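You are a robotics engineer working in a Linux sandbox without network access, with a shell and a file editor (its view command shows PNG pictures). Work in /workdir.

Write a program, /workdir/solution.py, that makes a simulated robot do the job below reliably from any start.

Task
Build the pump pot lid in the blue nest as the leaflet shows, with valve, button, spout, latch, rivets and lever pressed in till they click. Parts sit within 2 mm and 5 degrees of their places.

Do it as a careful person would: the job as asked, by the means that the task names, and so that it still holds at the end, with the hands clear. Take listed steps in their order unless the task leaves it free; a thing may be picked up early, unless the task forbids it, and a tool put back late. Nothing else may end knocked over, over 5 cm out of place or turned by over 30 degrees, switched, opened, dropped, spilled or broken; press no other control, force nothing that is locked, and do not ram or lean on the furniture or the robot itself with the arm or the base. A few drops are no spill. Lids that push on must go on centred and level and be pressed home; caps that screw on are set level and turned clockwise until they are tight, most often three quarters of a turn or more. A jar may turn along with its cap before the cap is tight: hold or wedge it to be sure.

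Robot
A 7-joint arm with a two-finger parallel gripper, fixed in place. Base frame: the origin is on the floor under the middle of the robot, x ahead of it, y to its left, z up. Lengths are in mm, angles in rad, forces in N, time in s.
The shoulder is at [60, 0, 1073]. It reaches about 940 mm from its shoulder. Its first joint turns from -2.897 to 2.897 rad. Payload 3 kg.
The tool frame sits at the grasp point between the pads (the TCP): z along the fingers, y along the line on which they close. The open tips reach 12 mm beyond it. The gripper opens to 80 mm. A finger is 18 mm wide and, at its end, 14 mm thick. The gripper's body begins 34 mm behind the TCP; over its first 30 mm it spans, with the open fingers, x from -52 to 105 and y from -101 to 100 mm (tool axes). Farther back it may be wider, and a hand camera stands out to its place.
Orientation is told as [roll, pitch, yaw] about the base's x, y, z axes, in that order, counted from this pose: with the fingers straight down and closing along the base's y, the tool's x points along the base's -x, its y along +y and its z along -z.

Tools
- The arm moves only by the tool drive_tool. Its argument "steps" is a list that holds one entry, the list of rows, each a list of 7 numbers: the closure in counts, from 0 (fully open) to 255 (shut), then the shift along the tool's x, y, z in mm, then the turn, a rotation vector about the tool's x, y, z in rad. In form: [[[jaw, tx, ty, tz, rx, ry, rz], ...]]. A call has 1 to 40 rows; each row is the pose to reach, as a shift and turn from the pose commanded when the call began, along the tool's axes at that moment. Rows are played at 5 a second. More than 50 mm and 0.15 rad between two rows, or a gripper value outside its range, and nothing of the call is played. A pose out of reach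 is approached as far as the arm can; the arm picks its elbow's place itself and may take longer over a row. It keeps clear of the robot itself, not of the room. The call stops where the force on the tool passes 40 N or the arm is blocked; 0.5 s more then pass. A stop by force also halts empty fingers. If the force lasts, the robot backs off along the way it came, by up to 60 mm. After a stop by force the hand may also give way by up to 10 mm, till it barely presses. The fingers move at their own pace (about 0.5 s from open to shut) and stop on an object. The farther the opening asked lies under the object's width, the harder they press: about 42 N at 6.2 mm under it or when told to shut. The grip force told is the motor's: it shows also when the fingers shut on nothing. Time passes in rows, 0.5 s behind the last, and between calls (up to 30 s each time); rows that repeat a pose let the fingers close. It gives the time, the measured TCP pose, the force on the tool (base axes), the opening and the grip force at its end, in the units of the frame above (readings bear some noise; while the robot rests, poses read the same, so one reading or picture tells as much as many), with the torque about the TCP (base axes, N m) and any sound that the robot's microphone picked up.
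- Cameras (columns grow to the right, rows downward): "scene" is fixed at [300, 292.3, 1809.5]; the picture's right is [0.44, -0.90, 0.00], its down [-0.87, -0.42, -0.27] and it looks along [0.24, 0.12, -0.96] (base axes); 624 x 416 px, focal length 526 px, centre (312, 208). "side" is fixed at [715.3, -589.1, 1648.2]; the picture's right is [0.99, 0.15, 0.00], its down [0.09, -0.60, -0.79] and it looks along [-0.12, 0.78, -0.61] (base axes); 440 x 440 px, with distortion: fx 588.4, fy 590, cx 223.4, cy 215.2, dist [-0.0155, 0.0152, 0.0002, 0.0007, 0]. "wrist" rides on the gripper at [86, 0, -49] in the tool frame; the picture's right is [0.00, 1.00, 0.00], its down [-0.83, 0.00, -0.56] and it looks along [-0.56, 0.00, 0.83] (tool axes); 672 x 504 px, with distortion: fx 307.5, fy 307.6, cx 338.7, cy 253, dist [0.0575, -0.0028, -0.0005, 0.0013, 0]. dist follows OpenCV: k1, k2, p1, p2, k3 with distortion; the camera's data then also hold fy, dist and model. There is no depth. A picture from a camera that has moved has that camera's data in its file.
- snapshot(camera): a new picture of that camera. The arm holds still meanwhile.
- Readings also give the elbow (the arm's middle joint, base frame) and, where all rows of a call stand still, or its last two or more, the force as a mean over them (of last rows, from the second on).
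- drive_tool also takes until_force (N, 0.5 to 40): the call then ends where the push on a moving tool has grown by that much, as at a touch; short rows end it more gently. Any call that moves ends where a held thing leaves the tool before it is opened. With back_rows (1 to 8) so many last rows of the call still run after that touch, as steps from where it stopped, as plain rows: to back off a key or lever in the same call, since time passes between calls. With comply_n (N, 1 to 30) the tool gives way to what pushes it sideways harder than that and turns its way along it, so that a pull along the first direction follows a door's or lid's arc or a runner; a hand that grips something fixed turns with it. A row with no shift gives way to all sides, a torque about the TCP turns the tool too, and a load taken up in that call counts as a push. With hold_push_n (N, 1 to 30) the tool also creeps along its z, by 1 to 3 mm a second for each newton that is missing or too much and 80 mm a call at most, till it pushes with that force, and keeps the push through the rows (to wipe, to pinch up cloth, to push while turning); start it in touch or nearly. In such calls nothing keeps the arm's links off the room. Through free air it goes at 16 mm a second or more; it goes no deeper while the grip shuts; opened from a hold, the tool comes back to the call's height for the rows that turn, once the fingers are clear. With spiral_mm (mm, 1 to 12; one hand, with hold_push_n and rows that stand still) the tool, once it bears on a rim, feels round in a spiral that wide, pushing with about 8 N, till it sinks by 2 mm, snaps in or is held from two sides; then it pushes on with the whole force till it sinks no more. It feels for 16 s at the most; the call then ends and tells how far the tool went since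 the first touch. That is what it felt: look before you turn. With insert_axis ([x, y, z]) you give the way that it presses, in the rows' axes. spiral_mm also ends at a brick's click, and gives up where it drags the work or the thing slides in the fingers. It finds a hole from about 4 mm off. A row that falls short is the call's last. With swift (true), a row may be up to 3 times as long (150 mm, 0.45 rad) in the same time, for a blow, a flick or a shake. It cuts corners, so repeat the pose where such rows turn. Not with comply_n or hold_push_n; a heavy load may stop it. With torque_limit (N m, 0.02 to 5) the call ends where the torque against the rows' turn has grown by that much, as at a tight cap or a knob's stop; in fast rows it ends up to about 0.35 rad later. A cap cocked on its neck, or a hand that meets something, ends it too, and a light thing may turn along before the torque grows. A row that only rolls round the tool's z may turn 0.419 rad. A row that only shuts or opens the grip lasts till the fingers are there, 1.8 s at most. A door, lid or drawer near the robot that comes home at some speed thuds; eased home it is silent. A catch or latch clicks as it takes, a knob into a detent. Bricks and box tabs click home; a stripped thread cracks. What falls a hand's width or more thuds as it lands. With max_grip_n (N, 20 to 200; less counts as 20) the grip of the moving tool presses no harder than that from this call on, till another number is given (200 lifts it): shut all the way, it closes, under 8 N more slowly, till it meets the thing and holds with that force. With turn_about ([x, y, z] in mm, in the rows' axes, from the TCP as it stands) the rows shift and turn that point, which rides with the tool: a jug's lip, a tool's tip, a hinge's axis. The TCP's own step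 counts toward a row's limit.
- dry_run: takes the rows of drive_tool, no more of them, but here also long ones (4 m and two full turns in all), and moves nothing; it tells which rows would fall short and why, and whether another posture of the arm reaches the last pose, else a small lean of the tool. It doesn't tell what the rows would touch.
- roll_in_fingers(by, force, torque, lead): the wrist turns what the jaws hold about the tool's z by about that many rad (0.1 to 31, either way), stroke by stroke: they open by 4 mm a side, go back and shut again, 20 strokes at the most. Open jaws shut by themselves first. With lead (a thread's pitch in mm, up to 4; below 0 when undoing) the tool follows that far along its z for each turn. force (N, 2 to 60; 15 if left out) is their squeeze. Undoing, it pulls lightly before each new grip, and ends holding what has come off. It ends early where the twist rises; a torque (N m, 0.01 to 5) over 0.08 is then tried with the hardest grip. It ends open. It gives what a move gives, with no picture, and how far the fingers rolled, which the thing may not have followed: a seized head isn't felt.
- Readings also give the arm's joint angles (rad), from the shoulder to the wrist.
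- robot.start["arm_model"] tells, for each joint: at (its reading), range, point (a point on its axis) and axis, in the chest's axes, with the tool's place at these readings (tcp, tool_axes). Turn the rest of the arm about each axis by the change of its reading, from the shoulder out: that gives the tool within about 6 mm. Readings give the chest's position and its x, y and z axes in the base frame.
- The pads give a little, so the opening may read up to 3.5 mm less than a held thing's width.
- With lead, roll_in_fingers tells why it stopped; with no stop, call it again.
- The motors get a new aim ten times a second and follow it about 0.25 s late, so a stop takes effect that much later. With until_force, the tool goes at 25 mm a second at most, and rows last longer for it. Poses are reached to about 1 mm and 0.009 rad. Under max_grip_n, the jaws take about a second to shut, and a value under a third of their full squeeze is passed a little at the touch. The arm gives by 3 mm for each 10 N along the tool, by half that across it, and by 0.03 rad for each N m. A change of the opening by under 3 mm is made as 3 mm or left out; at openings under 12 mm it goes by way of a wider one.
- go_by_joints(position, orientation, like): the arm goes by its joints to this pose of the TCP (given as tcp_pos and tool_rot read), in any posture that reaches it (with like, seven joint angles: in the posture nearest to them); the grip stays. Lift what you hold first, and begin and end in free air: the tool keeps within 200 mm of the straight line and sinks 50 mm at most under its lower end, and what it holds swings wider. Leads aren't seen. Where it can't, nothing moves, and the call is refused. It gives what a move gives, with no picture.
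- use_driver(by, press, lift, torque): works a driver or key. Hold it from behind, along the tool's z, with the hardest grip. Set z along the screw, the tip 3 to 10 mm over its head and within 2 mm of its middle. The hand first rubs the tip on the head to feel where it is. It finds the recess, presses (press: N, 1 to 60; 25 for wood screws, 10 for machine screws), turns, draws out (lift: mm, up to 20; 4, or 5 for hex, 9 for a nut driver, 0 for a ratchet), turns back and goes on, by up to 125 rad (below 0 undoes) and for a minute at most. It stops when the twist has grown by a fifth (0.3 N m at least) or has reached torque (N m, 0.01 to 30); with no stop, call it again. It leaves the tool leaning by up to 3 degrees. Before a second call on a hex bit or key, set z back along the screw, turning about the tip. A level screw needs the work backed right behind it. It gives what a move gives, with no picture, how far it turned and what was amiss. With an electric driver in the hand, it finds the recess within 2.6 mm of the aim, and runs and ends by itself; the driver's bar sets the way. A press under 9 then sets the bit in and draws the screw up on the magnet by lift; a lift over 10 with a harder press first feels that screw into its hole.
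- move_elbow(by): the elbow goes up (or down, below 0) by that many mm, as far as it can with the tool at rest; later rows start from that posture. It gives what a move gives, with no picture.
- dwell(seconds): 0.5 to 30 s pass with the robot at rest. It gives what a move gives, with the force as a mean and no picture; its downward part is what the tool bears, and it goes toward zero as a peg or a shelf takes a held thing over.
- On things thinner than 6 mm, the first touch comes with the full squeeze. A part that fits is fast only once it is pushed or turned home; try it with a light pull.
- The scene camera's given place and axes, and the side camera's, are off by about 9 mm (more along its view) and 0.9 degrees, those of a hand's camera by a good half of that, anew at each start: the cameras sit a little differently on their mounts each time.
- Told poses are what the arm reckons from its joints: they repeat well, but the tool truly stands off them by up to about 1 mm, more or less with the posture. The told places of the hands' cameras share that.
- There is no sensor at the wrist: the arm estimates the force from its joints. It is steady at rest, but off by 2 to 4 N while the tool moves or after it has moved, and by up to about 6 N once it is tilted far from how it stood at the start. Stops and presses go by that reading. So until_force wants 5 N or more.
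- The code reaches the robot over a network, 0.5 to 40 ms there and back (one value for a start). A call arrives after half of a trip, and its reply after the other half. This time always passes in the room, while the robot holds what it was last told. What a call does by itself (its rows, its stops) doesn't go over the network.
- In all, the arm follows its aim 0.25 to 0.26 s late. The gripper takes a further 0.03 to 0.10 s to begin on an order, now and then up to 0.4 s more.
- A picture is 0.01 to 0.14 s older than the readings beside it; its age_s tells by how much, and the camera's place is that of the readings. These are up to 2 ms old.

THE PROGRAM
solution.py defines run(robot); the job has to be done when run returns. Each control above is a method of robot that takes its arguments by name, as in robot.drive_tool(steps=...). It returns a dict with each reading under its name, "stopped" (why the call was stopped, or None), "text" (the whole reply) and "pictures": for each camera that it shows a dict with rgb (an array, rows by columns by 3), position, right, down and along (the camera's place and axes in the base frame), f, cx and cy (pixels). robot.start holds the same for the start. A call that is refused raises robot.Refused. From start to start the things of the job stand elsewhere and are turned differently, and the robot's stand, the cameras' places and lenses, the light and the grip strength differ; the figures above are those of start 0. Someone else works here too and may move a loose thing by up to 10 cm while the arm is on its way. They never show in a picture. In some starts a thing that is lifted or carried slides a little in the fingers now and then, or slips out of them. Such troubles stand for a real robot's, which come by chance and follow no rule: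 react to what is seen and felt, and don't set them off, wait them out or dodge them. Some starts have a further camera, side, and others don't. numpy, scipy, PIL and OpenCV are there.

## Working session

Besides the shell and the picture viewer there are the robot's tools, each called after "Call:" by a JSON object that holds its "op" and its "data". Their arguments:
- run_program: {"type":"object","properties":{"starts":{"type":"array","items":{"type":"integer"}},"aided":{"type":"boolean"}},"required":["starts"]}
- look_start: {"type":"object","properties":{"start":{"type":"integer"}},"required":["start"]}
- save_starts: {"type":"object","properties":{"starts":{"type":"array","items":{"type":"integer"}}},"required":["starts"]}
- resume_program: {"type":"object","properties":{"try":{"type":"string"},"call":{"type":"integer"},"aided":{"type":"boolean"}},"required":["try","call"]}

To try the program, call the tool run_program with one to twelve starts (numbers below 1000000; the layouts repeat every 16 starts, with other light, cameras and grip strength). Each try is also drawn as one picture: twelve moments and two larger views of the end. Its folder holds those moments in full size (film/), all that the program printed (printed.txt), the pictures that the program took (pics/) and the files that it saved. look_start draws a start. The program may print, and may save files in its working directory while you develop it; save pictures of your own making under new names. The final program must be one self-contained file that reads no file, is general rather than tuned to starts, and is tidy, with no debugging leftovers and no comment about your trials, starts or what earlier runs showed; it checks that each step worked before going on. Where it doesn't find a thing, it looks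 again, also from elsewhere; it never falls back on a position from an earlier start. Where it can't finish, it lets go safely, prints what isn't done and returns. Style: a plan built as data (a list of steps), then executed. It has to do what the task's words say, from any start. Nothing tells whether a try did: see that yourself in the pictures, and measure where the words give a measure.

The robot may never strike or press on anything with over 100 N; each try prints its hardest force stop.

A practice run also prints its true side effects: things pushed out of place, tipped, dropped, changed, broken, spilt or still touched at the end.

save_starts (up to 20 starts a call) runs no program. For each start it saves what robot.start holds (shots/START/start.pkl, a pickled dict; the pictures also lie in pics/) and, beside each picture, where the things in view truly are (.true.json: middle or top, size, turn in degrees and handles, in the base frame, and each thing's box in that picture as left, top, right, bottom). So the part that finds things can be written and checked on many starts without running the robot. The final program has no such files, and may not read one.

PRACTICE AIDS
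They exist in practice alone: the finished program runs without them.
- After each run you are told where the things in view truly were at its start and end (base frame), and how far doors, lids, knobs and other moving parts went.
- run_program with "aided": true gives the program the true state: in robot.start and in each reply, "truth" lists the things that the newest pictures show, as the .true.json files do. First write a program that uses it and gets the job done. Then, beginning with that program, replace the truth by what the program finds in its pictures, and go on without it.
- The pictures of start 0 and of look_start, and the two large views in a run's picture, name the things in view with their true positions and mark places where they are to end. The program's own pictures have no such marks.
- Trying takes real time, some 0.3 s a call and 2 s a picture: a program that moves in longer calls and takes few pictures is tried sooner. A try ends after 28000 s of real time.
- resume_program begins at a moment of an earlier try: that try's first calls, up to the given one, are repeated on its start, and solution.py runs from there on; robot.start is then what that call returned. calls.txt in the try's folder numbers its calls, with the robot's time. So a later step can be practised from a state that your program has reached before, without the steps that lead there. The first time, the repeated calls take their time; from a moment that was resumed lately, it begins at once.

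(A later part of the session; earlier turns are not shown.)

```bash
cd /workdir/dev; cat p60_bench.py
```

```text
# ---------------------------------------------------------------------------
# What is known of the bench, and finding things on it
# ---------------------------------------------------------------------------

WORK_AREA = ((-560, 560), (-280, 360))
CELL = 2.5
REACH = 900
NEST_ROOM = 160
LEAFLET_FOOT = 180
SEARCH_ORDER = (COVER, HOUSING, BELLOWS, BUTTON, LATCH, LEVER, VALVE, SPRING, SPOUT, RIVET)
SURE, PLAIN, LIKELY = 0.68, 0.48, 0.4
BOLD = ("red", "yellow", "green")


class Thing:
    """A part at a place, with the pictures that show it there."""

    def __init__(self, part, where, views=(), score=1.0):
        self.part, self.pose, self.views, self.score = part, where, list(views), score

    @property
    def middle(self):
        return apply(self.pose, self.part.middle)

    @property
    def skin(self):
        return apply(self.pose, self.part.skin)

    def distance(self, points):
        return self.part.shape.distance(apply(inverse(self.pose), points))

    def gap_to(self, other):
        return float(other.distance(self.skin).min())


def disc(radius):
    return cv2.getStructuringElement(cv2.MORPH_ELLIPSE, (2 * int(radius / CELL) + 1,) * 2)


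def peaks(image, apart, least, count):
    image, found = image.copy(), []
    while len(found) < count and image.max() > least:
        row, column = np.unravel_index(image.argmax(), image.shape)
        found.append((row, column))
        cv2.circle(image, (int(column), int(row)), int(apart), 0.0, -1)
    return found


@functools.cache
def ways_in_nest(part):
    """Poses in the jig's frame, but for a turn about the bore, in which the part could stay wedged in the nest."""
    heights = np.linspace(-1, 1, 40 if part.round else 600)
    ups = np.array([polar(math.sqrt(1 - z * z), 0 if part.round else 2.4 * k) + Z * z for k, z in enumerate(heights)])
    offsets = np.array(list(itertools.product(np.arange(-12, 12.1, 1.5), repeat=2)))
    centre, poses, lifts = part.crust.mean(0), [], []
    for up in ups:
        turned = align(up, Z) @ shift(-centre)
        x, y, z = apply(turned, part.skin[::5]).T
        lift = (np.where(np.hypot(x + offsets[:, :1], y + offsets[:, 1:]) > BORE + 0.6, NEST_TOP, PLATE_TOP) - z).max(1)
        poses.append(shift(*offsets[lift < lift.min() + 0.1].mean(0), lift.min()) @ turned)
        lifts.append(lift.min())
    lowest_near = np.where(ups @ ups.T > 0.976, lifts, np.inf).min(1)
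    return list(itertools.compress(poses, lifts < lowest_near + 0.5))


class Bench:
    """The fixtures (jig and rack) and the parts, in the base frame."""

    def __init__(self, jig, shoulder):
        self.jig, self.rack = Thing(JIG, jig), None
        self.fixtures, self.parts = [self.jig], []
        self.shoulder = shoulder
        xs, ys = np.meshgrid(*(np.arange(low, high, CELL) for low, high in WORK_AREA))
        self.flat = np.stack([xs, ys, 0 * xs], -1)
        self.lay_grid()
        self.area = self.distance < REACH
        self.room = np.zeros(xs.shape, np.float32)
        self.foreign = np.clip(1.5 * (ys - LEAFLET_FOOT), 55, 300).astype(np.float32)

    def lay_grid(self):
        self.top = self.jig.pose[2, 3]
        self.grid = apply(self.jig.pose, self.flat)
        self.distance = np.linalg.norm((self.grid - self.shoulder)[..., :2], axis=-1)

    @property
    def things(self):
        return self.fixtures + self.parts

    def solids(self, *but):
        return [(thing.part.shape, thing.pose) for thing in self.things if thing not in but]

    def height(self, points):
        """The height of the bench, the jig or the rack under each point."""
        tops = [thing.part.shape.height(apply(inverse(thing.pose), points)) for thing in self.fixtures]
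        return np.max([np.where(top > 0, top + thing.pose[2, 3], self.top) for top, thing in zip(tops, self.fixtures)], 0)

    def cells(self, points):
        local = apply(inverse(self.jig.pose), points)
        return tuple(np.clip((local[..., axis] - WORK_AREA[axis][0]) / CELL, 0, size - 1).astype(int)
                     for axis, size in zip((1, 0), self.area.shape))

    def plan_of(self, views, colour, lift, others):
        """For each view, how much of this colour it shows over each cell, and how well it sees the cell."""
        surface = self.grid + Z * np.asarray(lift)[..., None]
        shares, weights = [], []
        for view in views:
            pixels = view.project(surface)
            steepness = (unit(view.eye - surface)[..., 2]).astype(np.float32)
            shares.append(view.sample(pixels, colour_share(view.rgb, colour)))
            weights.append(view.sample(pixels, view.uncovered(others)) * view.within(pixels, 2) * steepness ** 3)
        return np.array(shares), np.array(weights)

    def chart(self, views):
        """Notes where the bench is bare, and how high the things that are no part of the job may be."""
        shares, weights = self.plan_of(views, "bench", 0.0, self.solids())
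        bare = cv2.medianBlur(((shares > 0.5) & (weights > 0.05)).any(0).astype(np.uint8), 5)
        unseen = (weights < 0.05).all(0)
        for thing in self.things:
            spot = cv2.fillConvexPoly(0 * bare, cv2.convexHull(np.array(self.cells(thing.skin)[::-1], np.int32).T), 1)
            bare |= cv2.dilate(spot, disc(8)) | cv2.dilate(spot, disc(90)) & unseen
        _, labels = cv2.connectedComponents(cv2.morphologyEx(bare, cv2.MORPH_OPEN, disc(5)))
        row, column = self.cells(self.jig.middle)
        bare = cv2.morphologyEx((labels == labels[row, column]).astype(np.uint8), cv2.MORPH_CLOSE, disc(5))
        depth = cv2.distanceTransform(1 - bare, cv2.DIST_L2, 5) * CELL
        wide = cv2.dilate(cv2.erode(bare, disc(25), borderValue=0), disc(25))
        beyond = cv2.distanceTransform((depth < 70).astype(np.uint8), cv2.DIST_L2, 5) * CELL < 80
        self.area = ~beyond & (cv2.fillConvexPoly(0 * bare, cv2.convexHull(cv2.findNonZero(wide)), 1) > 0) & (self.distance < REACH)
        self.room = cv2.distanceTransform(np.pad(bare, 1), cv2.DIST_L2, 5)[1:-1, 1:-1] * CELL
        over_bench = np.maximum.accumulate(cv2.dilate((self.room > 75).astype(np.uint8), disc(60)))
        self.foreign = np.where((bare == 0) & (over_bench > 0), np.minimum(15 + 1.6 * depth, 300), 0).astype(np.float32)

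    def good_views(self, views, part, place, others, count):
        """The views that show this place best."""
        ring = place + np.vstack([circle_points(0.5 * part.radius, 0, 6), np.zeros(3)])
        merits = [view.open_to(ring, view.in_the_way(others, place, part.radius)).mean() ** 3 * unit(view.eye - place)[2] / norm(view.eye - place)
                  for view in views]
        return [views[k] for k in np.argsort(merits)[::-1][:count] if merits[k] > 1e-4]

    def gap(self, part, where):
        """How far the part is off the nearest top; below 0 if it is sunk into one, an upright peg aside."""
        skin = apply(where, part.skin)
        gaps = np.min([skin[:, 2] - self.top, *(thing.distance(skin) for thing in self.fixtures)], 0)
        if part.peg and where[2, 2] > 0.95:
            gaps = np.where(part.skin[:, 2] < -part.proud, np.maximum(gaps, 0.0), gaps)
        return float(gaps.min())

    def settle(self, views, part, guess, others):
        """The guess fitted to the views: resting flat if that suits them, else leaning."""
        def judged(where, factor):
            gap = self.gap(part, where)
            score = factor * agreement(views, part, where, others) * (1 - 0.5 * ramp(abs(gap), 2.0, 5.0))
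            score *= ramp(in_sight(views, part, where, others), 0.2, 0.45)
            if score > 0.3 and apply(where, part.skin)[:, 2].min() < self.top + 3 and gap > -2:
                score *= ramp(bench_around(views, part, where, others), 0.0, 0.45)
            return Thing(part, where, views, score)

        flat = judged(fit(views, part, guess, (5, 5, 0.4, 0.01, 0.01, 0.2), others, (4, 3, 2)), 1.0)
        on_fixture = (self.height(apply(guess, part.skin)) > self.top + 5).any()
        doubtful = part.peg and flat.score < 0.78 and all(norm(view.eye - flat.middle) < 230 for view in views)
        if len(views) < 2 or not (on_fixture or doubtful) or flat.score < 0.25:
            return flat
        leaning = judged(fit(views, part, guess, (5, 5, 5, 0.3, 0.3, 0.3), others, (6, 4, 3, 2, 2)), 0.94)
        return max(flat, leaning, key=lambda thing: thing.score)

    def polish(self, thing):
        """Fits the thing anew from all round its pose, as edges side by side can be mistaken for each other."""
        guesses = [shift(offset) @ thing.pose for offset in (0 * Z, *circle_points(1.6, 0, 4))]
        thing.pose, _ = best_fit(thing.views, thing.part, guesses, (2, 2, 0.15, 0.003, 0.003, 0.1), self.solids(thing))

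    def examine_nest(self, views, part, others):
        """The best way in which the part could be wedged in the nest's bore."""
        views = self.good_views(views, part, apply(self.jig.pose, Z * NEST_TOP), others, 3)

        def best(poses, count):
            return sorted(poses, key=lambda where: -edge_match(views, part, where, others))[:count]

        guesses = [self.jig.pose @ turn(Z * yaw) @ way for way in ways_in_nest(part) for yaw in np.arange(30) * math.tau / 30]
        fits = [fit(views, part, guess, (3, 3, 3, 0.15, 0.15, 0.15), others, (5,)) for guess in best(guesses, 80)]
        return max((self.settle(views, part, where, others) for where in best(fits, 8)), key=lambda thing: thing.score)

    def examine(self, views, part, place, radius, others):
        """The best way in which the part could lie, stand or lean near this place."""
        floor = np.r_[place[:2], self.height(place)]
        views = self.good_views(views, part, floor + Z * apply(part.rests[0], part.middle)[2], others, 3)
        sockets = [self.rack.pose @ socket for socket in part.sockets if self.rack]
        guesses = [raised(socket, height) for socket in sockets if norm((socket[:3, 3] - place)[:2]) < 25
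                   for height in np.arange(0, part.peg - part.proud - 2, 4.5)]
        matches = match(views[0], part, part.resting_poses(floor), radius, others, 4) if views else []
        guesses += [guess for merit, guess in matches if merit > max(0.1, 0.7 * matches[0][0])]
        found = [self.settle(views, part, guess, others) for guess in guesses]
        return max(found, key=lambda thing: thing.score, default=None)

    def likely_places(self, views, part):
        """Places over the bare bench that show the part's colour; a bold colour counts on the fixtures too."""
        colour = part.paint[0][0]
        bold = colour in BOLD
        others = self.solids(*self.fixtures) if bold else self.solids()
        lift = apply(part.rests[0], part.middle)[2] + (self.height(self.grid) - self.top if bold else 0.0)
        shares, weights = self.plan_of(views, colour, lift, others)
        amount = ((shares * weights).sum(0) / (weights.sum(0) + 0.05) * self.area).astype(np.float32)
        size = part.radius / CELL
        blobs = cv2.GaussianBlur(amount, (0, 0), 0.5 * size) - 0.8 * cv2.GaussianBlur(amount, (0, 0), 1.2 * size)
        return [self.grid[cell] for cell in peaks(blobs * self.area, 1.2 * size, 0.012, 12)]

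    def fixture_places(self, views, part):
        """Places on the jig and the rack with edges that they don't have of their own."""
        relief = self.height(self.grid) - self.top
        surface = self.grid + Z * (relief + 4)[..., None]
        busy, seen = np.zeros((2, *self.area.shape), np.float32)
        for view in views:
            mask = view.uncovered(self.solids(*self.fixtures))
            for thing in self.fixtures:
                for pixel in view.project(apply(thing.pose, thing.part.shape.contour(
                        apply(inverse(thing.pose), view.eye))[:, :3])):
                    cv2.circle(mask, (int(pixel[0]), int(pixel[1])), 4, 0.0, -1)
            pixels = view.project(surface)
            weight = view.sample(pixels, mask) * view.within(pixels) * unit(view.eye - surface)[..., 2] ** 4
            busy += weight * view.sample(pixels, edge_maps(view.tone).max(0))
            seen += weight
        near = cv2.dilate((relief > 5).astype(np.uint8), disc(4))
        busy = cv2.GaussianBlur(busy / (seen + 0.3) * near, (0, 0), 0.35 * part.radius / CELL)
        return [self.grid[cell] for cell in peaks(busy * near, part.radius / CELL, 0.02, 24)]

    def socket_places(self, _, part):
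        return [apply(self.rack.pose, socket[:3, 3]) for socket in part.sockets if self.rack]

    def in_rack(self, thing):
        places = self.socket_places(None, thing.part)
        return tilt(thing.pose) < 0.15 and any(norm(place - thing.pose[:3, 3]) < 3.5 for place in places)

    def from_nest(self, thing):
        return norm((thing.middle - self.jig.pose[:3, 3])[:2])

    def overlaps(self, thing):
        return any((other.distance(thing.skin) < -1.5).mean() > 0.05 or norm(other.middle - thing.middle) < 8
                   for other in self.parts)

    def is_gone(self, views, thing):
        """Whether the views have a good sight of the thing's place and don't show it there."""
        part, others = thing.part, self.solids(thing)
        views = [view for view in views if norm(view.eye - thing.middle) < 320
                 and len(view.visible(part.shape, thing.pose, view.in_the_way(others, thing.middle, part.radius))) > 30]
        return bool(views) and agreement(views, part, fit(views, part, thing.pose, (1, 1, 0.4, 0.01, 0.01, 0.03), others), others) < 0.25

    def sightings(self, views, part):
        """What the views may show of this part, in the likeliest places first."""
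        others, in_nest = self.solids(), False
        pale = part.paint[0][0] not in BOLD and part.radius < 40
        for places_of in (self.likely_places, self.socket_places, self.fixture_places)[:3 if pale else 1]:
            for place in places_of(views, part):
                in_nest |= norm((place - self.jig.pose[:3, 3])[:2]) < BORE and self.height(place) < self.top + NEST_TOP
                yield self.examine(views, part, place, 0.5 * part.radius + 5, others)
        if in_nest and part.radius < 30:
            yield self.examine_nest(views, part, others)

    def find(self, views, part):
        """The sights of this part that no known thing accounts for, the likeliest first."""
        found = []
        for thing in filter(None, self.sightings(views, part)):
            if thing.score > LIKELY and not self.overlaps(thing):
                found.append(thing)
                if thing.score >= SURE:
                    break
        found.sort(key=lambda thing: -thing.score)
        return [thing for k, thing in enumerate(found) if all(norm(thing.middle - other.middle) > 20 for other in found[:k])]
```

```bash
cd /workdir/dev; cat p70_plan.py
```

```text
# ---------------------------------------------------------------------------
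# Choosing how to hold a part and where to set it down
# ---------------------------------------------------------------------------

JAW_GAP = 3.2
HAND_ROOM = 125
TOPPLE = 0.364
EASY, HARD = 2.0, 5.0
PAD_SPOTS = np.array([(x, 0.0, z) for x in np.arange(-9, 9.1, 1.5) for z in np.arange(-4, 17.1, 1.0)])


def patch(a, b, c=None):
    """Points on the line from a to b, or on the rectangle that c adds to it."""
    points = line_points(a, b, 6 if c is not None else 12)
    return points if c is None else np.vstack([points + step for step in line_points(a, c, 5) - a])


def across(diameter, z0, z1, surcharge=0.0):
    return Y, diameter, patch((0, 0, z0), (0, 0, z1)), surcharge


def end_to_end(z0, z1, half):
    z = (z0 + z1) / 2
    return Z, z1 - z0, patch((-half, -half, z), (half, -half, z), (-half, half, z)), 0.8


def wall(degrees):
    out = polar(1, math.radians(degrees))
    return out, 3.0, patch(50.3 * out + 44 * Z, 50.3 * out + 57 * Z), 0.0


# For each part: the closing direction, the width, where the pads may bear (halfway between them), and a surcharge.
GRIPS = {
    HOUSING: [wall(0), wall(120), wall(240)],
    VALVE: [across(18, 1, 11), across(9, -9.5, -4, 1.0), end_to_end(-10, 12.7, 2.5)],
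    SPRING: [across(33, 16, 31)],
    BELLOWS: [across(56, 26, 39)],
    BUTTON: [across(50, 4, 18), end_to_end(-7, 21.7, 6)],
    COVER: [(polar(1, angle), 58.8, patch(14 * Z, 28 * Z), 0.0) for angle in np.arange(8) * math.pi / 8],
    RIVET: [across(13, 0.5, 8.2), across(6, -12.5, -8, 1.2), end_to_end(-14.1, 10.1, 1.5),
            *((unit(Y + skew * Z), 15.3, patch((0, 0, 3), (0, 0, 5.5)), HARD) for skew in (-1.2, -0.8, -0.45, 0.45, 0.8, 1.2))],
    LEVER: [(Y, 29.7, patch((0, -7.35, 1.5), (0, -7.35, 10)), 0.0), (X, 15, patch((0, 0, 1), (0, 0, 12)), 0.3),
            (Z, 9.4, patch((-3, -21, 5.5), (3, -21, 5.5), (-3, -12, 5.5)), 0.8), end_to_end(-9, 13.9, 2.5),
            *((way, 30, patch(1.5 * Z - 7.5 * way, 10 * Z - 7.5 * way), 0.4) for way in unit([(0.16, 1, 0), (-0.16, 1, 0)]))],
    LATCH: [(X, 24, patch((0, -0.5, 2.5), (0, 9, 2.5), (0, -0.5, 11)), 0.0),
            (Y, 13.7, patch((-8, 4.4, 2.5), (8, 4.4, 2.5), (-8, 4.4, 10.5)), 0.2),
            (X, 19.8, patch((0, -2, -24), (0, -2, -12), (0, 2, -24)), 0.8),
            (Z, 40, patch((-8, 0, -6.8), (8, 0, -6.8), (-8, 2.5, -6.8)), 0.9)],
    SPOUT: [(X, 22, patch((0, -1, 1), (0, 16, 1), (0, -1, 11)), 0.0),
            (Y, 33, patch((-5, 7.5, 1), (5, 7.5, 1), (-5, 7.5, 11)), 0.1),
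            *((Z, 12, patch((5.5 * side, 1, 6), (5.5 * side, 15, 6), (10.5 * side, 1, 6)), 0.7) for side in (-1, 1)),
            *((Z, 12, patch((5 * side, -4.5, 6), (7.5 * side, -3.5, 6), (4 * side, -7, 6)), 1.0) for side in (-1, 1))],
}


class Hold:
    """One direction of the fingers on a part, with the spots of the pads that may bear on it."""

    def __init__(self, closing, approach, width, bearing_points, surcharge):
        centre = bearing_points.mean(0)
        self.tool = pose(np.array([np.cross(closing, approach), closing, approach]).T, centre)
        self.width, self.opening = width, {3: 14.0, 6: 10.5}.get(width, width + 2 * JAW_GAP)
        on_pad = apply(inverse(self.tool), bearing_points)[None] + PAD_SPOTS[:, None]
        cover = (ramp(np.abs(on_pad[..., 0]), 9.0, 6.0) * ramp(np.abs(on_pad[..., 2] - 3.0), 8.8, 6.0)).mean(1)
        enough = cover > 0.003
        self.spots, cover = PAD_SPOTS[enough], cover[enough]
        self.costs = (surcharge + 2.0 * (1 - cover) ** 2 + 0.002 * ((self.spots - 3 * Z) ** 2).sum(1)
                      + (cover < 0.33) * (HARD - 1 + 1.5 * np.log(0.33 / cover)))
        self.least = self.costs.min(initial=np.inf)


@functools.cache
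def holds_of(part):
    holds = []
    for closing, *details in GRIPS[part]:
        first = X if closing[2] else -Z
        for angle in np.radians(np.arange(0, 360, 5)):
            holds += [Hold(side * closing, apply(turn(closing * angle), first), *details) for side in (-1, 1)]
    return holds


def alike(part, where):
    """The poses that look the same as this one; a round part that lies gets its y level."""
    if not part.round:
        return [where]
    if abs(where[2, 2]) > 0.8:
        return [where @ turn(Z * angle) for angle in np.arange(18) * math.tau / 18]
    return [where @ turn(Z * bearing(-where[2, :2]))]


class Terrain:
    """Heights of everything on the bench, at 1 mm, widened by margins for the fingers and for the hand."""

    def __init__(self, bench, things):
        self.to_map = shift(-WORK_AREA[0][0], -WORK_AREA[1][0]) @ inverse(bench.jig.pose)
        heights = cv2.resize(bench.foreign, None, fx=CELL, fy=CELL)
        for thing in things:
            x, y, z = apply(self.to_map @ thing.pose, thing.part.crust).T
            cells = tuple(np.clip(np.rint(along), 0, size - 1).astype(int) for along, size in zip((y, x), heights.shape))
            np.maximum.at(heights, cells, z.astype(np.float32))
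        self.tight, self.easy, self.wide = (cv2.dilate(heights, disc(margin * CELL)) for margin in (1, 3, 7))

    def clearance(self, heights, tool, points, spots=np.zeros((1, 3))):
        """How high the tool's points stay over the heights, with the tool set back by each of the spots."""
        frame = self.to_map @ tool
        x, y, z = (np.float32(along)[None] - np.float32(back)[:, None]
                   for along, back in zip(apply(frame, points).T, frame[:3, :3] @ spots.T))
        return (z - cv2.remap(heights, x, y, cv2.INTER_NEAREST, borderMode=cv2.BORDER_REPLICATE)).min(1).astype(float)

    def hand_clearance(self, tool, opening):
        return min(self.clearance(self.wide, tool, points)[0] for points in (HAND_BODY, finger_points(opening)))


@dataclasses.dataclass(eq=False)
class Berth:
    """A place for a part, on a fixture or on the bare bench; entry, slack and tips are as for a step of the plan."""
    pose: np.ndarray
    base: Thing = None
    entry: float = 0.0
    slack: float = 0.0
    tips: bool = False


@dataclasses.dataclass
class Move:
    cost: float
    hold: Hold
    tool: np.ndarray
    source: np.ndarray
    berth: Berth
    target: np.ndarray
    short: float


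class Planner:
    """Plans the next move of one thing."""

    def __init__(self, bench, arm, thing, to_come=(), without=()):
        self.bench, self.arm, self.thing, self.part = bench, arm, thing, thing.part
        self.others = [other for other in (*bench.things, *to_come) if other not in (thing, *without)]
        self.terrain = Terrain(bench, self.others)
        self.memory = {}

    def end_costs(self, hold, where, slack):
        """For each spot of the hold, what it costs to have the part in the fingers there, and how short it stays."""
        key = (hold, where.tobytes(), slack)
        if key not in self.memory:
            self.memory[key] = self._end_costs(hold, where @ hold.tool, slack)
        return self.memory[key]

    def _end_costs(self, hold, tool, slack):
        terrain, never = self.terrain, (np.full(len(hold.spots), np.inf), np.zeros(len(hold.spots)))
        fingers = np.vstack([finger_points(hold.opening), finger_points(hold.width)])
        tips = terrain.clearance(terrain.tight, tool, fingers, hold.spots)
        usual = hold.spots[np.argmin(hold.costs + 20 * (tips + slack < 0.0) + (tips + slack < 1.0))]
        hand = (terrain.clearance(terrain.wide, tool, HAND_BODY, usual[None]) - (hold.spots - usual) @ tool[2, :3])
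        short = np.clip(np.maximum(1.8 - tips, 8.0 - hand), 0.0, slack)
        tips, hand = tips + short, hand + short
        free = (tips >= 0.0) & (hand >= 4.0)
        if not free.any():
            return never
        tool = tool @ shift(-usual)
        margin, joints, wrist = self.arm.model.posture(tool)
        if margin < 0.1 or terrain.clearance(terrain.wide, np.eye(4), (wrist[:, None] + circle_points(45, -58)).reshape(-1, 3))[0] < 10:
            return never
        margin = min(margin, self.arm.model.solve(raised(tool, 120), joints).margin + 0.05)
        roomy = terrain.clearance(terrain.easy, tool, fingers, hold.spots) + short >= 0.5
        costs = (0.06 * short + 0.5 * ~roomy + 0.4 * ramp(tips, 1.8, 1.0) + 1.0 * (tips < 1.0) + 0.5 * ramp(hand, 12.0, 4.0)
                 + 1.5 * ramp(margin, 0.5, 0.1) ** 2 + 0.03 * abs(self.arm.model.split(tool)[1] - self.arm.yaw))
        return np.where(free & (margin >= 0.1), costs, np.inf), short

    def has_room(self, hold, spot, where):
        """Whether the open fingers can come down on the part, and shut on it, without meeting it elsewhere."""
        tool = hold.tool @ shift(-hold.spots[spot])
        points = apply(inverse(tool), self.part.skin)
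        if points[:, 2].min() < -30 or finger_shape(hold.width).distance(points).min() < -0.8:
            return False
        passing = (points - np.array([0, 5, 10, 16, 24])[:, None, None] * (where @ tool)[2, :3]).reshape(-1, 3)
        passing = passing[np.abs(passing[:, 1]) > hold.opening / 2 - 1.2]
        return (finger_shape(hold.opening).distance(passing) > 1.0).all()

    def move_between(self, source, berths, limit=HARD):
        """The best single move from the source pose to one of the berths that costs less than the limit, or None."""
        sources = [(None, where) for where in alike(self.part, source)]
        targets = [(berth, where) for berth in berths for where in alike(self.part, berth.pose)]
        options = []
        for hold in (hold for hold in holds_of(self.part) if hold.least < limit):
            ends = [[(berth, where) for berth, where in poses
                     if where[2, :3] @ hold.tool[:3, 2] < -0.42 and abs(where[2, :3] @ hold.tool[:3, 1]) < 0.55]
                    for poses in (sources, targets)]
            if all(ends):
                leans = [min(1 + where[2, :3] @ hold.tool[:3, 2] + 2 * (where[2, :3] @ hold.tool[:3, 1]) ** 2
                             for _, where in end) for end in ends]
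                options.append((3.0 * sum(leans), hold, *ends))
        best = None
        for lean_cost, hold, starts, stops in sorted(options, key=lambda option: option[0] + option[1].least):
            if lean_cost + hold.least > limit - 0.1:
                break
            taking = np.array([self.end_costs(hold, where, 0.0)[0] for _, where in starts])
            if (lean_cost + hold.costs + taking).min() >= limit:
                continue
            giving, short = np.array([self.end_costs(hold, where, berth.slack) for berth, where in stops]).swapaxes(0, 1)
            total = lean_cost + hold.costs + taking.min(0) + giving.min(0)
            for spot in np.argsort(total)[:np.count_nonzero(total < limit)]:
                if self.has_room(hold, spot, starts[0][1]):
                    limit, start, stop = total[spot], taking[:, spot].argmin(), giving[:, spot].argmin()
                    best = Move(limit, hold, hold.tool @ shift(-hold.spots[spot]), starts[start][1], *stops[stop],
                                short[stop, spot])
                    break
        return best

    def free_places(self, shunned):
        """Bare places on the bench, away from the jig and from the shunned things, the handiest first."""
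        bench = self.bench
        heights = cv2.resize(self.terrain.tight, bench.room.shape[::-1])
        room = np.minimum(bench.room, cv2.distanceTransform((heights < 2).astype(np.uint8), cv2.DIST_L2, 5) * CELL)
        from_nest = np.linalg.norm(bench.grid - bench.jig.pose[:3, 3], axis=-1)
        merit = (np.minimum(room - self.part.radius, 90) - 0.25 * np.abs(bench.distance - 560)
                 - 0.03 * np.linalg.norm(bench.grid - self.thing.middle, axis=-1) + 200)
        merit[(room < self.part.radius + 22) | (from_nest < NEST_ROOM + 10) | (bench.distance > 760)] = 0
        for other in shunned:
            merit[np.linalg.norm(bench.grid - other.middle, axis=-1) < self.part.radius + HAND_ROOM] = 0
        return [bench.grid[cell] for cell in peaks(merit, 70 / CELL, 0, 4)]

    def move_aside(self, goals=(), onward_limit=HARD, limit=HARD, shunned=()):
        """A move to a bare place from which one of the goals, if any are given, can be reached.

        A peg that is to lie on another side is let go a little before it does, as the hand can't lean that far.
        """
        part, up = self.part, self.thing.pose[2, :3]
        best, least = None, np.inf
        rests = sorted(part.rests, key=lambda rest: -rest[2, :3] @ up)
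        for place, rest in itertools.product(self.free_places(shunned), rests):
            laid, slack = rest, 1.5
            if rest is not rests[0] and part.peg:
                laid, slack = part.laid(rest @ align(unit(rest[2, :3] + TOPPLE * up), rest[2, :3])), 8.0
            for yaw in [0.0] if part.round and abs(rest[2, 2]) > 0.9 else np.arange(12) * math.tau / 12:
                move = self.move_between(self.thing.pose, [Berth(level(*place, yaw) @ laid, slack=slack)], min(limit, least))
                onward = move and goals and self.move_between(level(*place, yaw) @ rest, goals,
                                                              min(onward_limit, least - move.cost))
                if onward or move and not goals:
                    best, least = move, move.cost + (onward.cost if onward else 0.0)
            if best is not None:
                break
        return best

    def best_move(self, seats, sockets, limit):
        """Straight to a seat if that is easy; else by way of the rack or of a bare place. None if there is no way."""
        where, goals = self.thing.pose, seats + sockets
        cramped = min(map(self.thing.gap_to, self.others)) < 40 or norm((where[:3, 3] - self.bench.shoulder)[:2]) > 770
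        return (self.move_between(where, seats, EASY) or self.move_between(where, sockets) or self.move_between(where, seats)
                or self.move_aside(goals, HARD - 0.6, limit) or self.move_between(where, goals, HARD + 0.8)
                or self.move_aside(goals, HARD + 0.3, limit) or cramped and self.move_aside(limit=limit)
                or limit > HARD and (self.move_between(where, goals, limit) or self.move_aside(goals, limit - 1, limit)) or None)
```

```bash
cd /workdir/dev; cat p80_scout.py
```

```text
# ---------------------------------------------------------------------------
# Going about over the bench and looking at it
# ---------------------------------------------------------------------------

CAMERA = shift(86, 0, -49) @ turn(Y * -math.radians(34)) @ turn(Z * math.pi / 2)
BENCH_HEIGHT = 750.0
HEADROOM = 20.0

# Place in the jig's frame, distance, the tool's yaw from the arm's heading, and its lean.
NEST_VIEWS = [((0, -20, 15), 230, yaw, lean) for yaw, lean in ((-1.5, 0.55), (0.0, 0.0), (1.5, 0.0), (3.0, 0.6))]
BENCH_VIEWS = [((-200, -10, 0), 340, 3.0, 0.6), ((220, -10, 0), 340, 3.0, 0.6),
               ((250, -40, 0), 340, 0.0, 0.5), ((-280, -20, 0), 340, 0.0, 0.5)]


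def find_jig(view):
    """The jig's pose from a fixed camera's picture, or None."""
    blue = cv2.GaussianBlur(colour_share(view.rgb, "blue"), (0, 0), 1) > 0.5
    _, _, sizes, centres = cv2.connectedComponentsWithStats(blue.astype(np.uint8))
    best, most = None, 0.6
    for size, place in zip(sizes[1:, 4], view.on_level(centres, BENCH_HEIGHT + NEST_TOP)[1:]):
        if 1500 < size * (norm(place - view.eye) / view.focal[0]) ** 2 < 9000:
            guesses = [level(*place[:2], BENCH_HEIGHT, yaw) for yaw in np.arange(72) * math.tau / 72]
            for _, guess in match(view, JIG, guesses, 20, keep=2):
                where = fit([view], JIG, guess, (20, 20, 1, 0.002, 0.002, 0.2), reaches=(3, 2, 2))
                score = agreement([view], JIG, where)
                if score > most:
                    best, most = level(*where[:3, 3], bearing(where[:3, 0])), score
    return best


SHOTS = [0]  #dbg
def say(*a):  #dbg
    print(*[(("[" + " ".join(f"{k:.1f}" if abs(k) > .15 else f"{k:.2f}".replace("0.", ".") for k in x) + "]") if isinstance(x, np.ndarray) else f"{x:.2f}" if isinstance(x, float) else x) for x in a], file=open("say.txt", "a"))  #dbg
def keep(view, tag, items):  #dbg
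    pickle.dump(dict(picture=view.picture, pose=view.pose, tool=view.tool, opening=view.opening, items=[(p.name, w) for p, w in items]), open(f"v{view.number:03d}{tag}.pkl", "wb"))  #dbg
import pickle  #dbg
np.set_printoptions(suppress=True, linewidth=200)  #dbg
class Scout:
    """Moves the hand through free air and keeps the knowledge of the bench up to date."""

    def __init__(self, robot):
        self.robot, self.arm = robot, Arm(robot)
        self.mount, self.bench, self.views = np.eye(4), None, []
        self.load, self.held = None, None

    def snap(self):
        self.arm.rest()
        reply = self.robot.snapshot(camera="wrist")
        picture = reply["pictures"]["wrist"]
        self.truth = reply.get("truth", [])  #dbg
        view = View(picture, self.mount)
        view.tool = view.told @ inverse(CAMERA)
        view.fingers = [(finger_shape(round(self.arm.opening)), view.tool)]
        self.arm.learn(view.tool)
        view.picture, view.opening, view.number = picture, self.arm.opening, SHOTS[0]; SHOTS[0] += 1  #dbg
        return view

    def cross(self, goal, opening, headroom, like):
        """Goes up and across to over the goal, as low as the things on the way allow; by the joints if given a posture."""
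        arm, terrain = self.arm, Terrain(self.bench, self.bench.things)
        outline = np.vstack([HAND_BODY, finger_points(round(arm.opening)), finger_points(round(opening or arm.opening)),
                             *([apply(self.held, self.load.part.skin)] if self.load else [])])
        height = min(arm.at[2, 3], goal[2, 3])
        for _ in range(12):
            start, over = (raised(where, max(0.0, height - where[2, 3])) for where in (arm.at, goal))
            sweep = [] if like is None else arm.sweep_between(start, over, like)
            way = [arm.model.forward(joints)[0] for joints in sweep] or [start, *arm.between(start, over, 12.0, 0.08)]
            lacks = [headroom - terrain.clearance(terrain.wide, where, outline)[0] for where in way]
            if max(lacks) < 2:
                break
            height = max(max(height, where[2, 3]) + lack for where, lack in zip(way, lacks) if lack > 0)
        if start[2, 3] > arm.at[2, 3] + 3:
            arm.rise(start[2, 3] - arm.at[2, 3])
        if opening is not None and arm.counts(opening) != arm.jaw:
            arm.set_jaws(opening)
        return arm.sweep(sweep, over) if sweep else arm.move(over)

    def travel(self, tool, above=0.0, opening=None):
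        """Goes to a height above the pose, in a posture from which the tool can come straight down to it."""
        arm, goal = self.arm, raised(tool, above)
        like, arrived = arm.model.posture(tool).joints, False
        for way in ((HEADROOM, like), (HEADROOM + 60, like), (HEADROOM, None)):
            with contextlib.suppress(self.robot.Refused):
                arrived = self.cross(goal, opening, *way)
                break
            say("REFUSED", way[0], arm.at[:3, 3], goal[:3, 3], like)  #dbg
        if not arrived or arm.aim[2, 3] > goal[2, 3] + 2 and not arm.move(goal, until_force=12):
            raise Trouble(f"the {self.load.part.name} slipped out" if self.load and arm.emptied else "the hand was held up on its way")

    def viewpoint(self, place, distance, yaw, lean):
        """A tool pose near this yaw and lean from which the camera has the place in its middle."""
        terrain = Terrain(self.bench, self.bench.things)
        heading = bearing(place - self.arm.model.shoulder)
        choices = itertools.product(heading + np.arange(-1.8, 3.4, 0.3), (0.6, 0.45, 0.3, 0.15, 0.0, -0.15), (0, 25, 50, 90))
        for choice in sorted(choices, key=lambda c: abs(c[0] - yaw) + 3 * abs(c[1] - lean) + c[2] / 40):
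            tool = tool_pose((0, 0, 0), *choice[:2])
            tool = shift(place - apply(tool @ CAMERA, Z * (distance + choice[2]))) @ tool
            if terrain.hand_clearance(tool, round(self.arm.opening)) > HEADROOM and self.arm.model.posture(tool).margin > 0.25:
                return tool
        raise Trouble("there is no place to look from")

    def look(self, place, distance, lean, yaw=None, opening=None):
        self.travel(self.viewpoint(place, distance, self.arm.yaw if yaw is None else yaw, lean), opening=opening)
        return self.snap()

    def tour(self, stations):
        views = []
        for spot, distance, yaw, lean in stations:
            place = apply(self.bench.jig.pose, spot)
            views.append(self.look(place, distance, lean, bearing(place - self.arm.model.shoulder) + yaw, FULL_OPENING))
        return views

    def locate_jig(self):
        """Finds the jig with the fixed camera, swinging the arm aside if it is in the way."""
        picture, home = self.robot.start["pictures"]["scene"], self.arm.at
        for swing in (-0.7, 0.7, None):
            jig = find_jig(View(picture))
            if jig is not None:
                self.bench = Bench(jig, self.arm.model.shoulder)
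                return
            if swing is not None:
                self.arm.move(shift(self.arm.model.shoulder) @ turn(Z * swing) @ shift(-self.arm.model.shoulder) @ home)
                picture = self.robot.snapshot(camera="scene")["pictures"]["scene"]
        raise Trouble("the jig isn't to be seen")

    def refine_mount(self, views, reaches):
        """Fits the camera's mount and the fixtures' places together."""
        fixtures = self.bench.fixtures

        def unpack(state):
            poses = [nudge(thing.pose, np.r_[x, y, state[6], 0, 0, yaw])
                     for thing, (x, y, yaw) in zip(fixtures, state[7:].reshape(-1, 3))]
            return self.mount @ nudge(np.eye(4), state[:6]), poses

        def sights(state):
            mount, poses = unpack(state)
            return [(view, view.told @ mount, thing.part.shape, where, view.fingers)
                    for view in views for thing, where in zip(fixtures, poses)]

        self.mount, poses = unpack(adjust(sights, [6, 6, 6, 0.01, 0.01, 0.01, 10] + [10, 10, 0.05] * len(fixtures), reaches))
        for thing, where in zip(fixtures, poses):
            thing.pose = where
        for view in views:
            view.pose = view.told @ self.mount
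        self.bench.lay_grid()

    def calibrate(self):
        """Learns how the camera truly sits on the hand, from pictures of the jig taken all round it."""
        views, jig = self.tour(NEST_VIEWS), self.bench.jig
        slopes, places = [np.c_[np.zeros((3, 3)), 0.1 * np.eye(3)]], [np.zeros(3)]
        for view in views:
            for _, guess in match(view, JIG, [jig.pose], 35, keep=1):
                seen = fit([view], JIG, guess, (10, 10, 10, 0.01, 0.01, 0.05), reaches=(6, 4, 2, 2))
                slopes.append(np.c_[np.eye(3), -view.told[:3, :3]])
                places.append(seen[:3, 3])
        if len(places) < 4:
            raise Trouble("the jig isn't where the fixed camera showed it")
        solution = np.linalg.lstsq(np.vstack(slopes), np.concatenate(places), rcond=None)[0]
        self.mount, jig.pose = shift(solution[3:]), level(*solution[:3], bearing(seen[:3, 0]))
        self.refine_mount(views, (5, 3, 2))
        if agreement(views, JIG, jig.pose) < LIKELY:
            raise Trouble("the pictures of the jig don't agree")
        self.views = views

    def survey(self, parts):
        """Finds the rack and these parts."""
        bench = self.bench
        self.views += self.tour(BENCH_VIEWS)
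        bench.chart(self.views)
        for rack in bench.find(self.views, RACK)[:1]:
            bench.rack, rack.pose = rack, level(*rack.pose[:2, 3], bench.top, bearing(rack.pose[:3, 0]))
            bench.fixtures.append(rack)
            self.views.append(self.look(rack.middle, 200, 0.3))
        self.refine_mount(self.views, (4, 3, 2, 2))
        for part in sorted(parts, key=SEARCH_ORDER.index):
            bench.parts += bench.find(self.views, part)[:1]
        bench.chart(self.views)
        for view in self.views: keep(view, "survey", [])  #dbg
        self.dump("survey")  #dbg
        say("mount", self.mount[:3, 3], "top", bench.top, " ".join(f"{t.part.name[:3]}{t.score:.2f}" for t in bench.things))  #dbg

    def dump(self, tag):  #dbg
        b = self.bench  #dbg
        pickle.dump(dict(jig=b.jig.pose, room=b.room, foreign=b.foreign, area=b.area, mount=self.mount, at=self.arm.at, start={k: v for k, v in self.robot.start.items() if k != "pictures"}, fixtures=[(t.part.name, t.pose) for t in b.fixtures], parts=[(t.part.name, t.pose) for t in b.parts]), open(f"state_{tag}.pkl", "wb"))  #dbg
    def err(self, part, where):  #dbg
        m = apply(where, part.middle)  #dbg
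        return min((m - t["centre"] for t in self.truth if t["name"].endswith(part.name)), key=norm, default=np.zeros(0)).round(1)  #dbg
    def inspect(self, thing, roam=True):
        """The thing as two close pictures show it there, or, with roam, elsewhere in them; None if they don't."""
        bench, part, others = self.bench, thing.part, self.bench.solids()
        views = [self.look(thing.middle, 150 + part.radius, lean) for lean in (0.6, 0.0)]
        seen = [bench.settle(views, part, thing.pose, others)]
        if seen[0].score < SURE:
            seen += filter(None, [bench.examine(views, part, thing.middle, 0.5 * part.radius + 5, others)])
        if seen[-1].score < SURE:
            seen += bench.find(views, part)[:2]
        say("inspect", part.name, views[0].number, [(round(float(t.score), 2), round(norm(t.middle - thing.middle))) for t in seen], "err", self.err(part, max(seen, key=lambda t: t.score).pose))  #dbg
        for view in views: keep(view, "inspect", [(part, max(seen, key=lambda t: t.score).pose)])  #dbg
        for sight in sorted((sight for sight in seen if sight.score > PLAIN), key=lambda sight: -sight.score):
            if norm(sight.middle - thing.middle) < 40:
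                bench.polish(sight)
                return sight
            confirmed = roam and self.inspect(sight, roam=False)
            if confirmed:
                return confirmed
        return None

    def search(self, part, near):
        """Looks for the part round a place, and then all over the bench."""
        bench = self.bench
        around = [(apply(inverse(bench.jig.pose), near), 280, yaw, 0.45) for yaw in (0.0, 1.5)]
        for stations in (around, BENCH_VIEWS, NEST_VIEWS):
            views = self.tour(stations)
            for view in views: keep(view, "search", [])  #dbg
            for sight in bench.find(views, part)[:3]:
                say("search", part.name, sight.score)  #dbg
                thing = self.inspect(sight, roam=False)
                if thing is not None:
                    return thing
        raise Trouble(f"the {part.name} isn't to be found")

    def measure(self, thing):
        """Finds the thing afresh, wherever it has got to."""
        self.bench.parts.remove(thing)
        try:
            seen = self.inspect(thing) or self.search(thing.part, thing.middle)
            thing.pose, thing.views = seen.pose, seen.views
        finally:
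            self.bench.parts.append(thing)

    def locate(self, thing):
        """Measures the thing, and then those near it that its pictures don't show where they were."""
        self.measure(thing)
        for other in [other for other in self.bench.parts if other is not thing and self.bench.is_gone(thing.views, other)]:
            say("GONE", other.part.name)  #dbg
            with contextlib.suppress(Trouble):
                self.measure(other)
```

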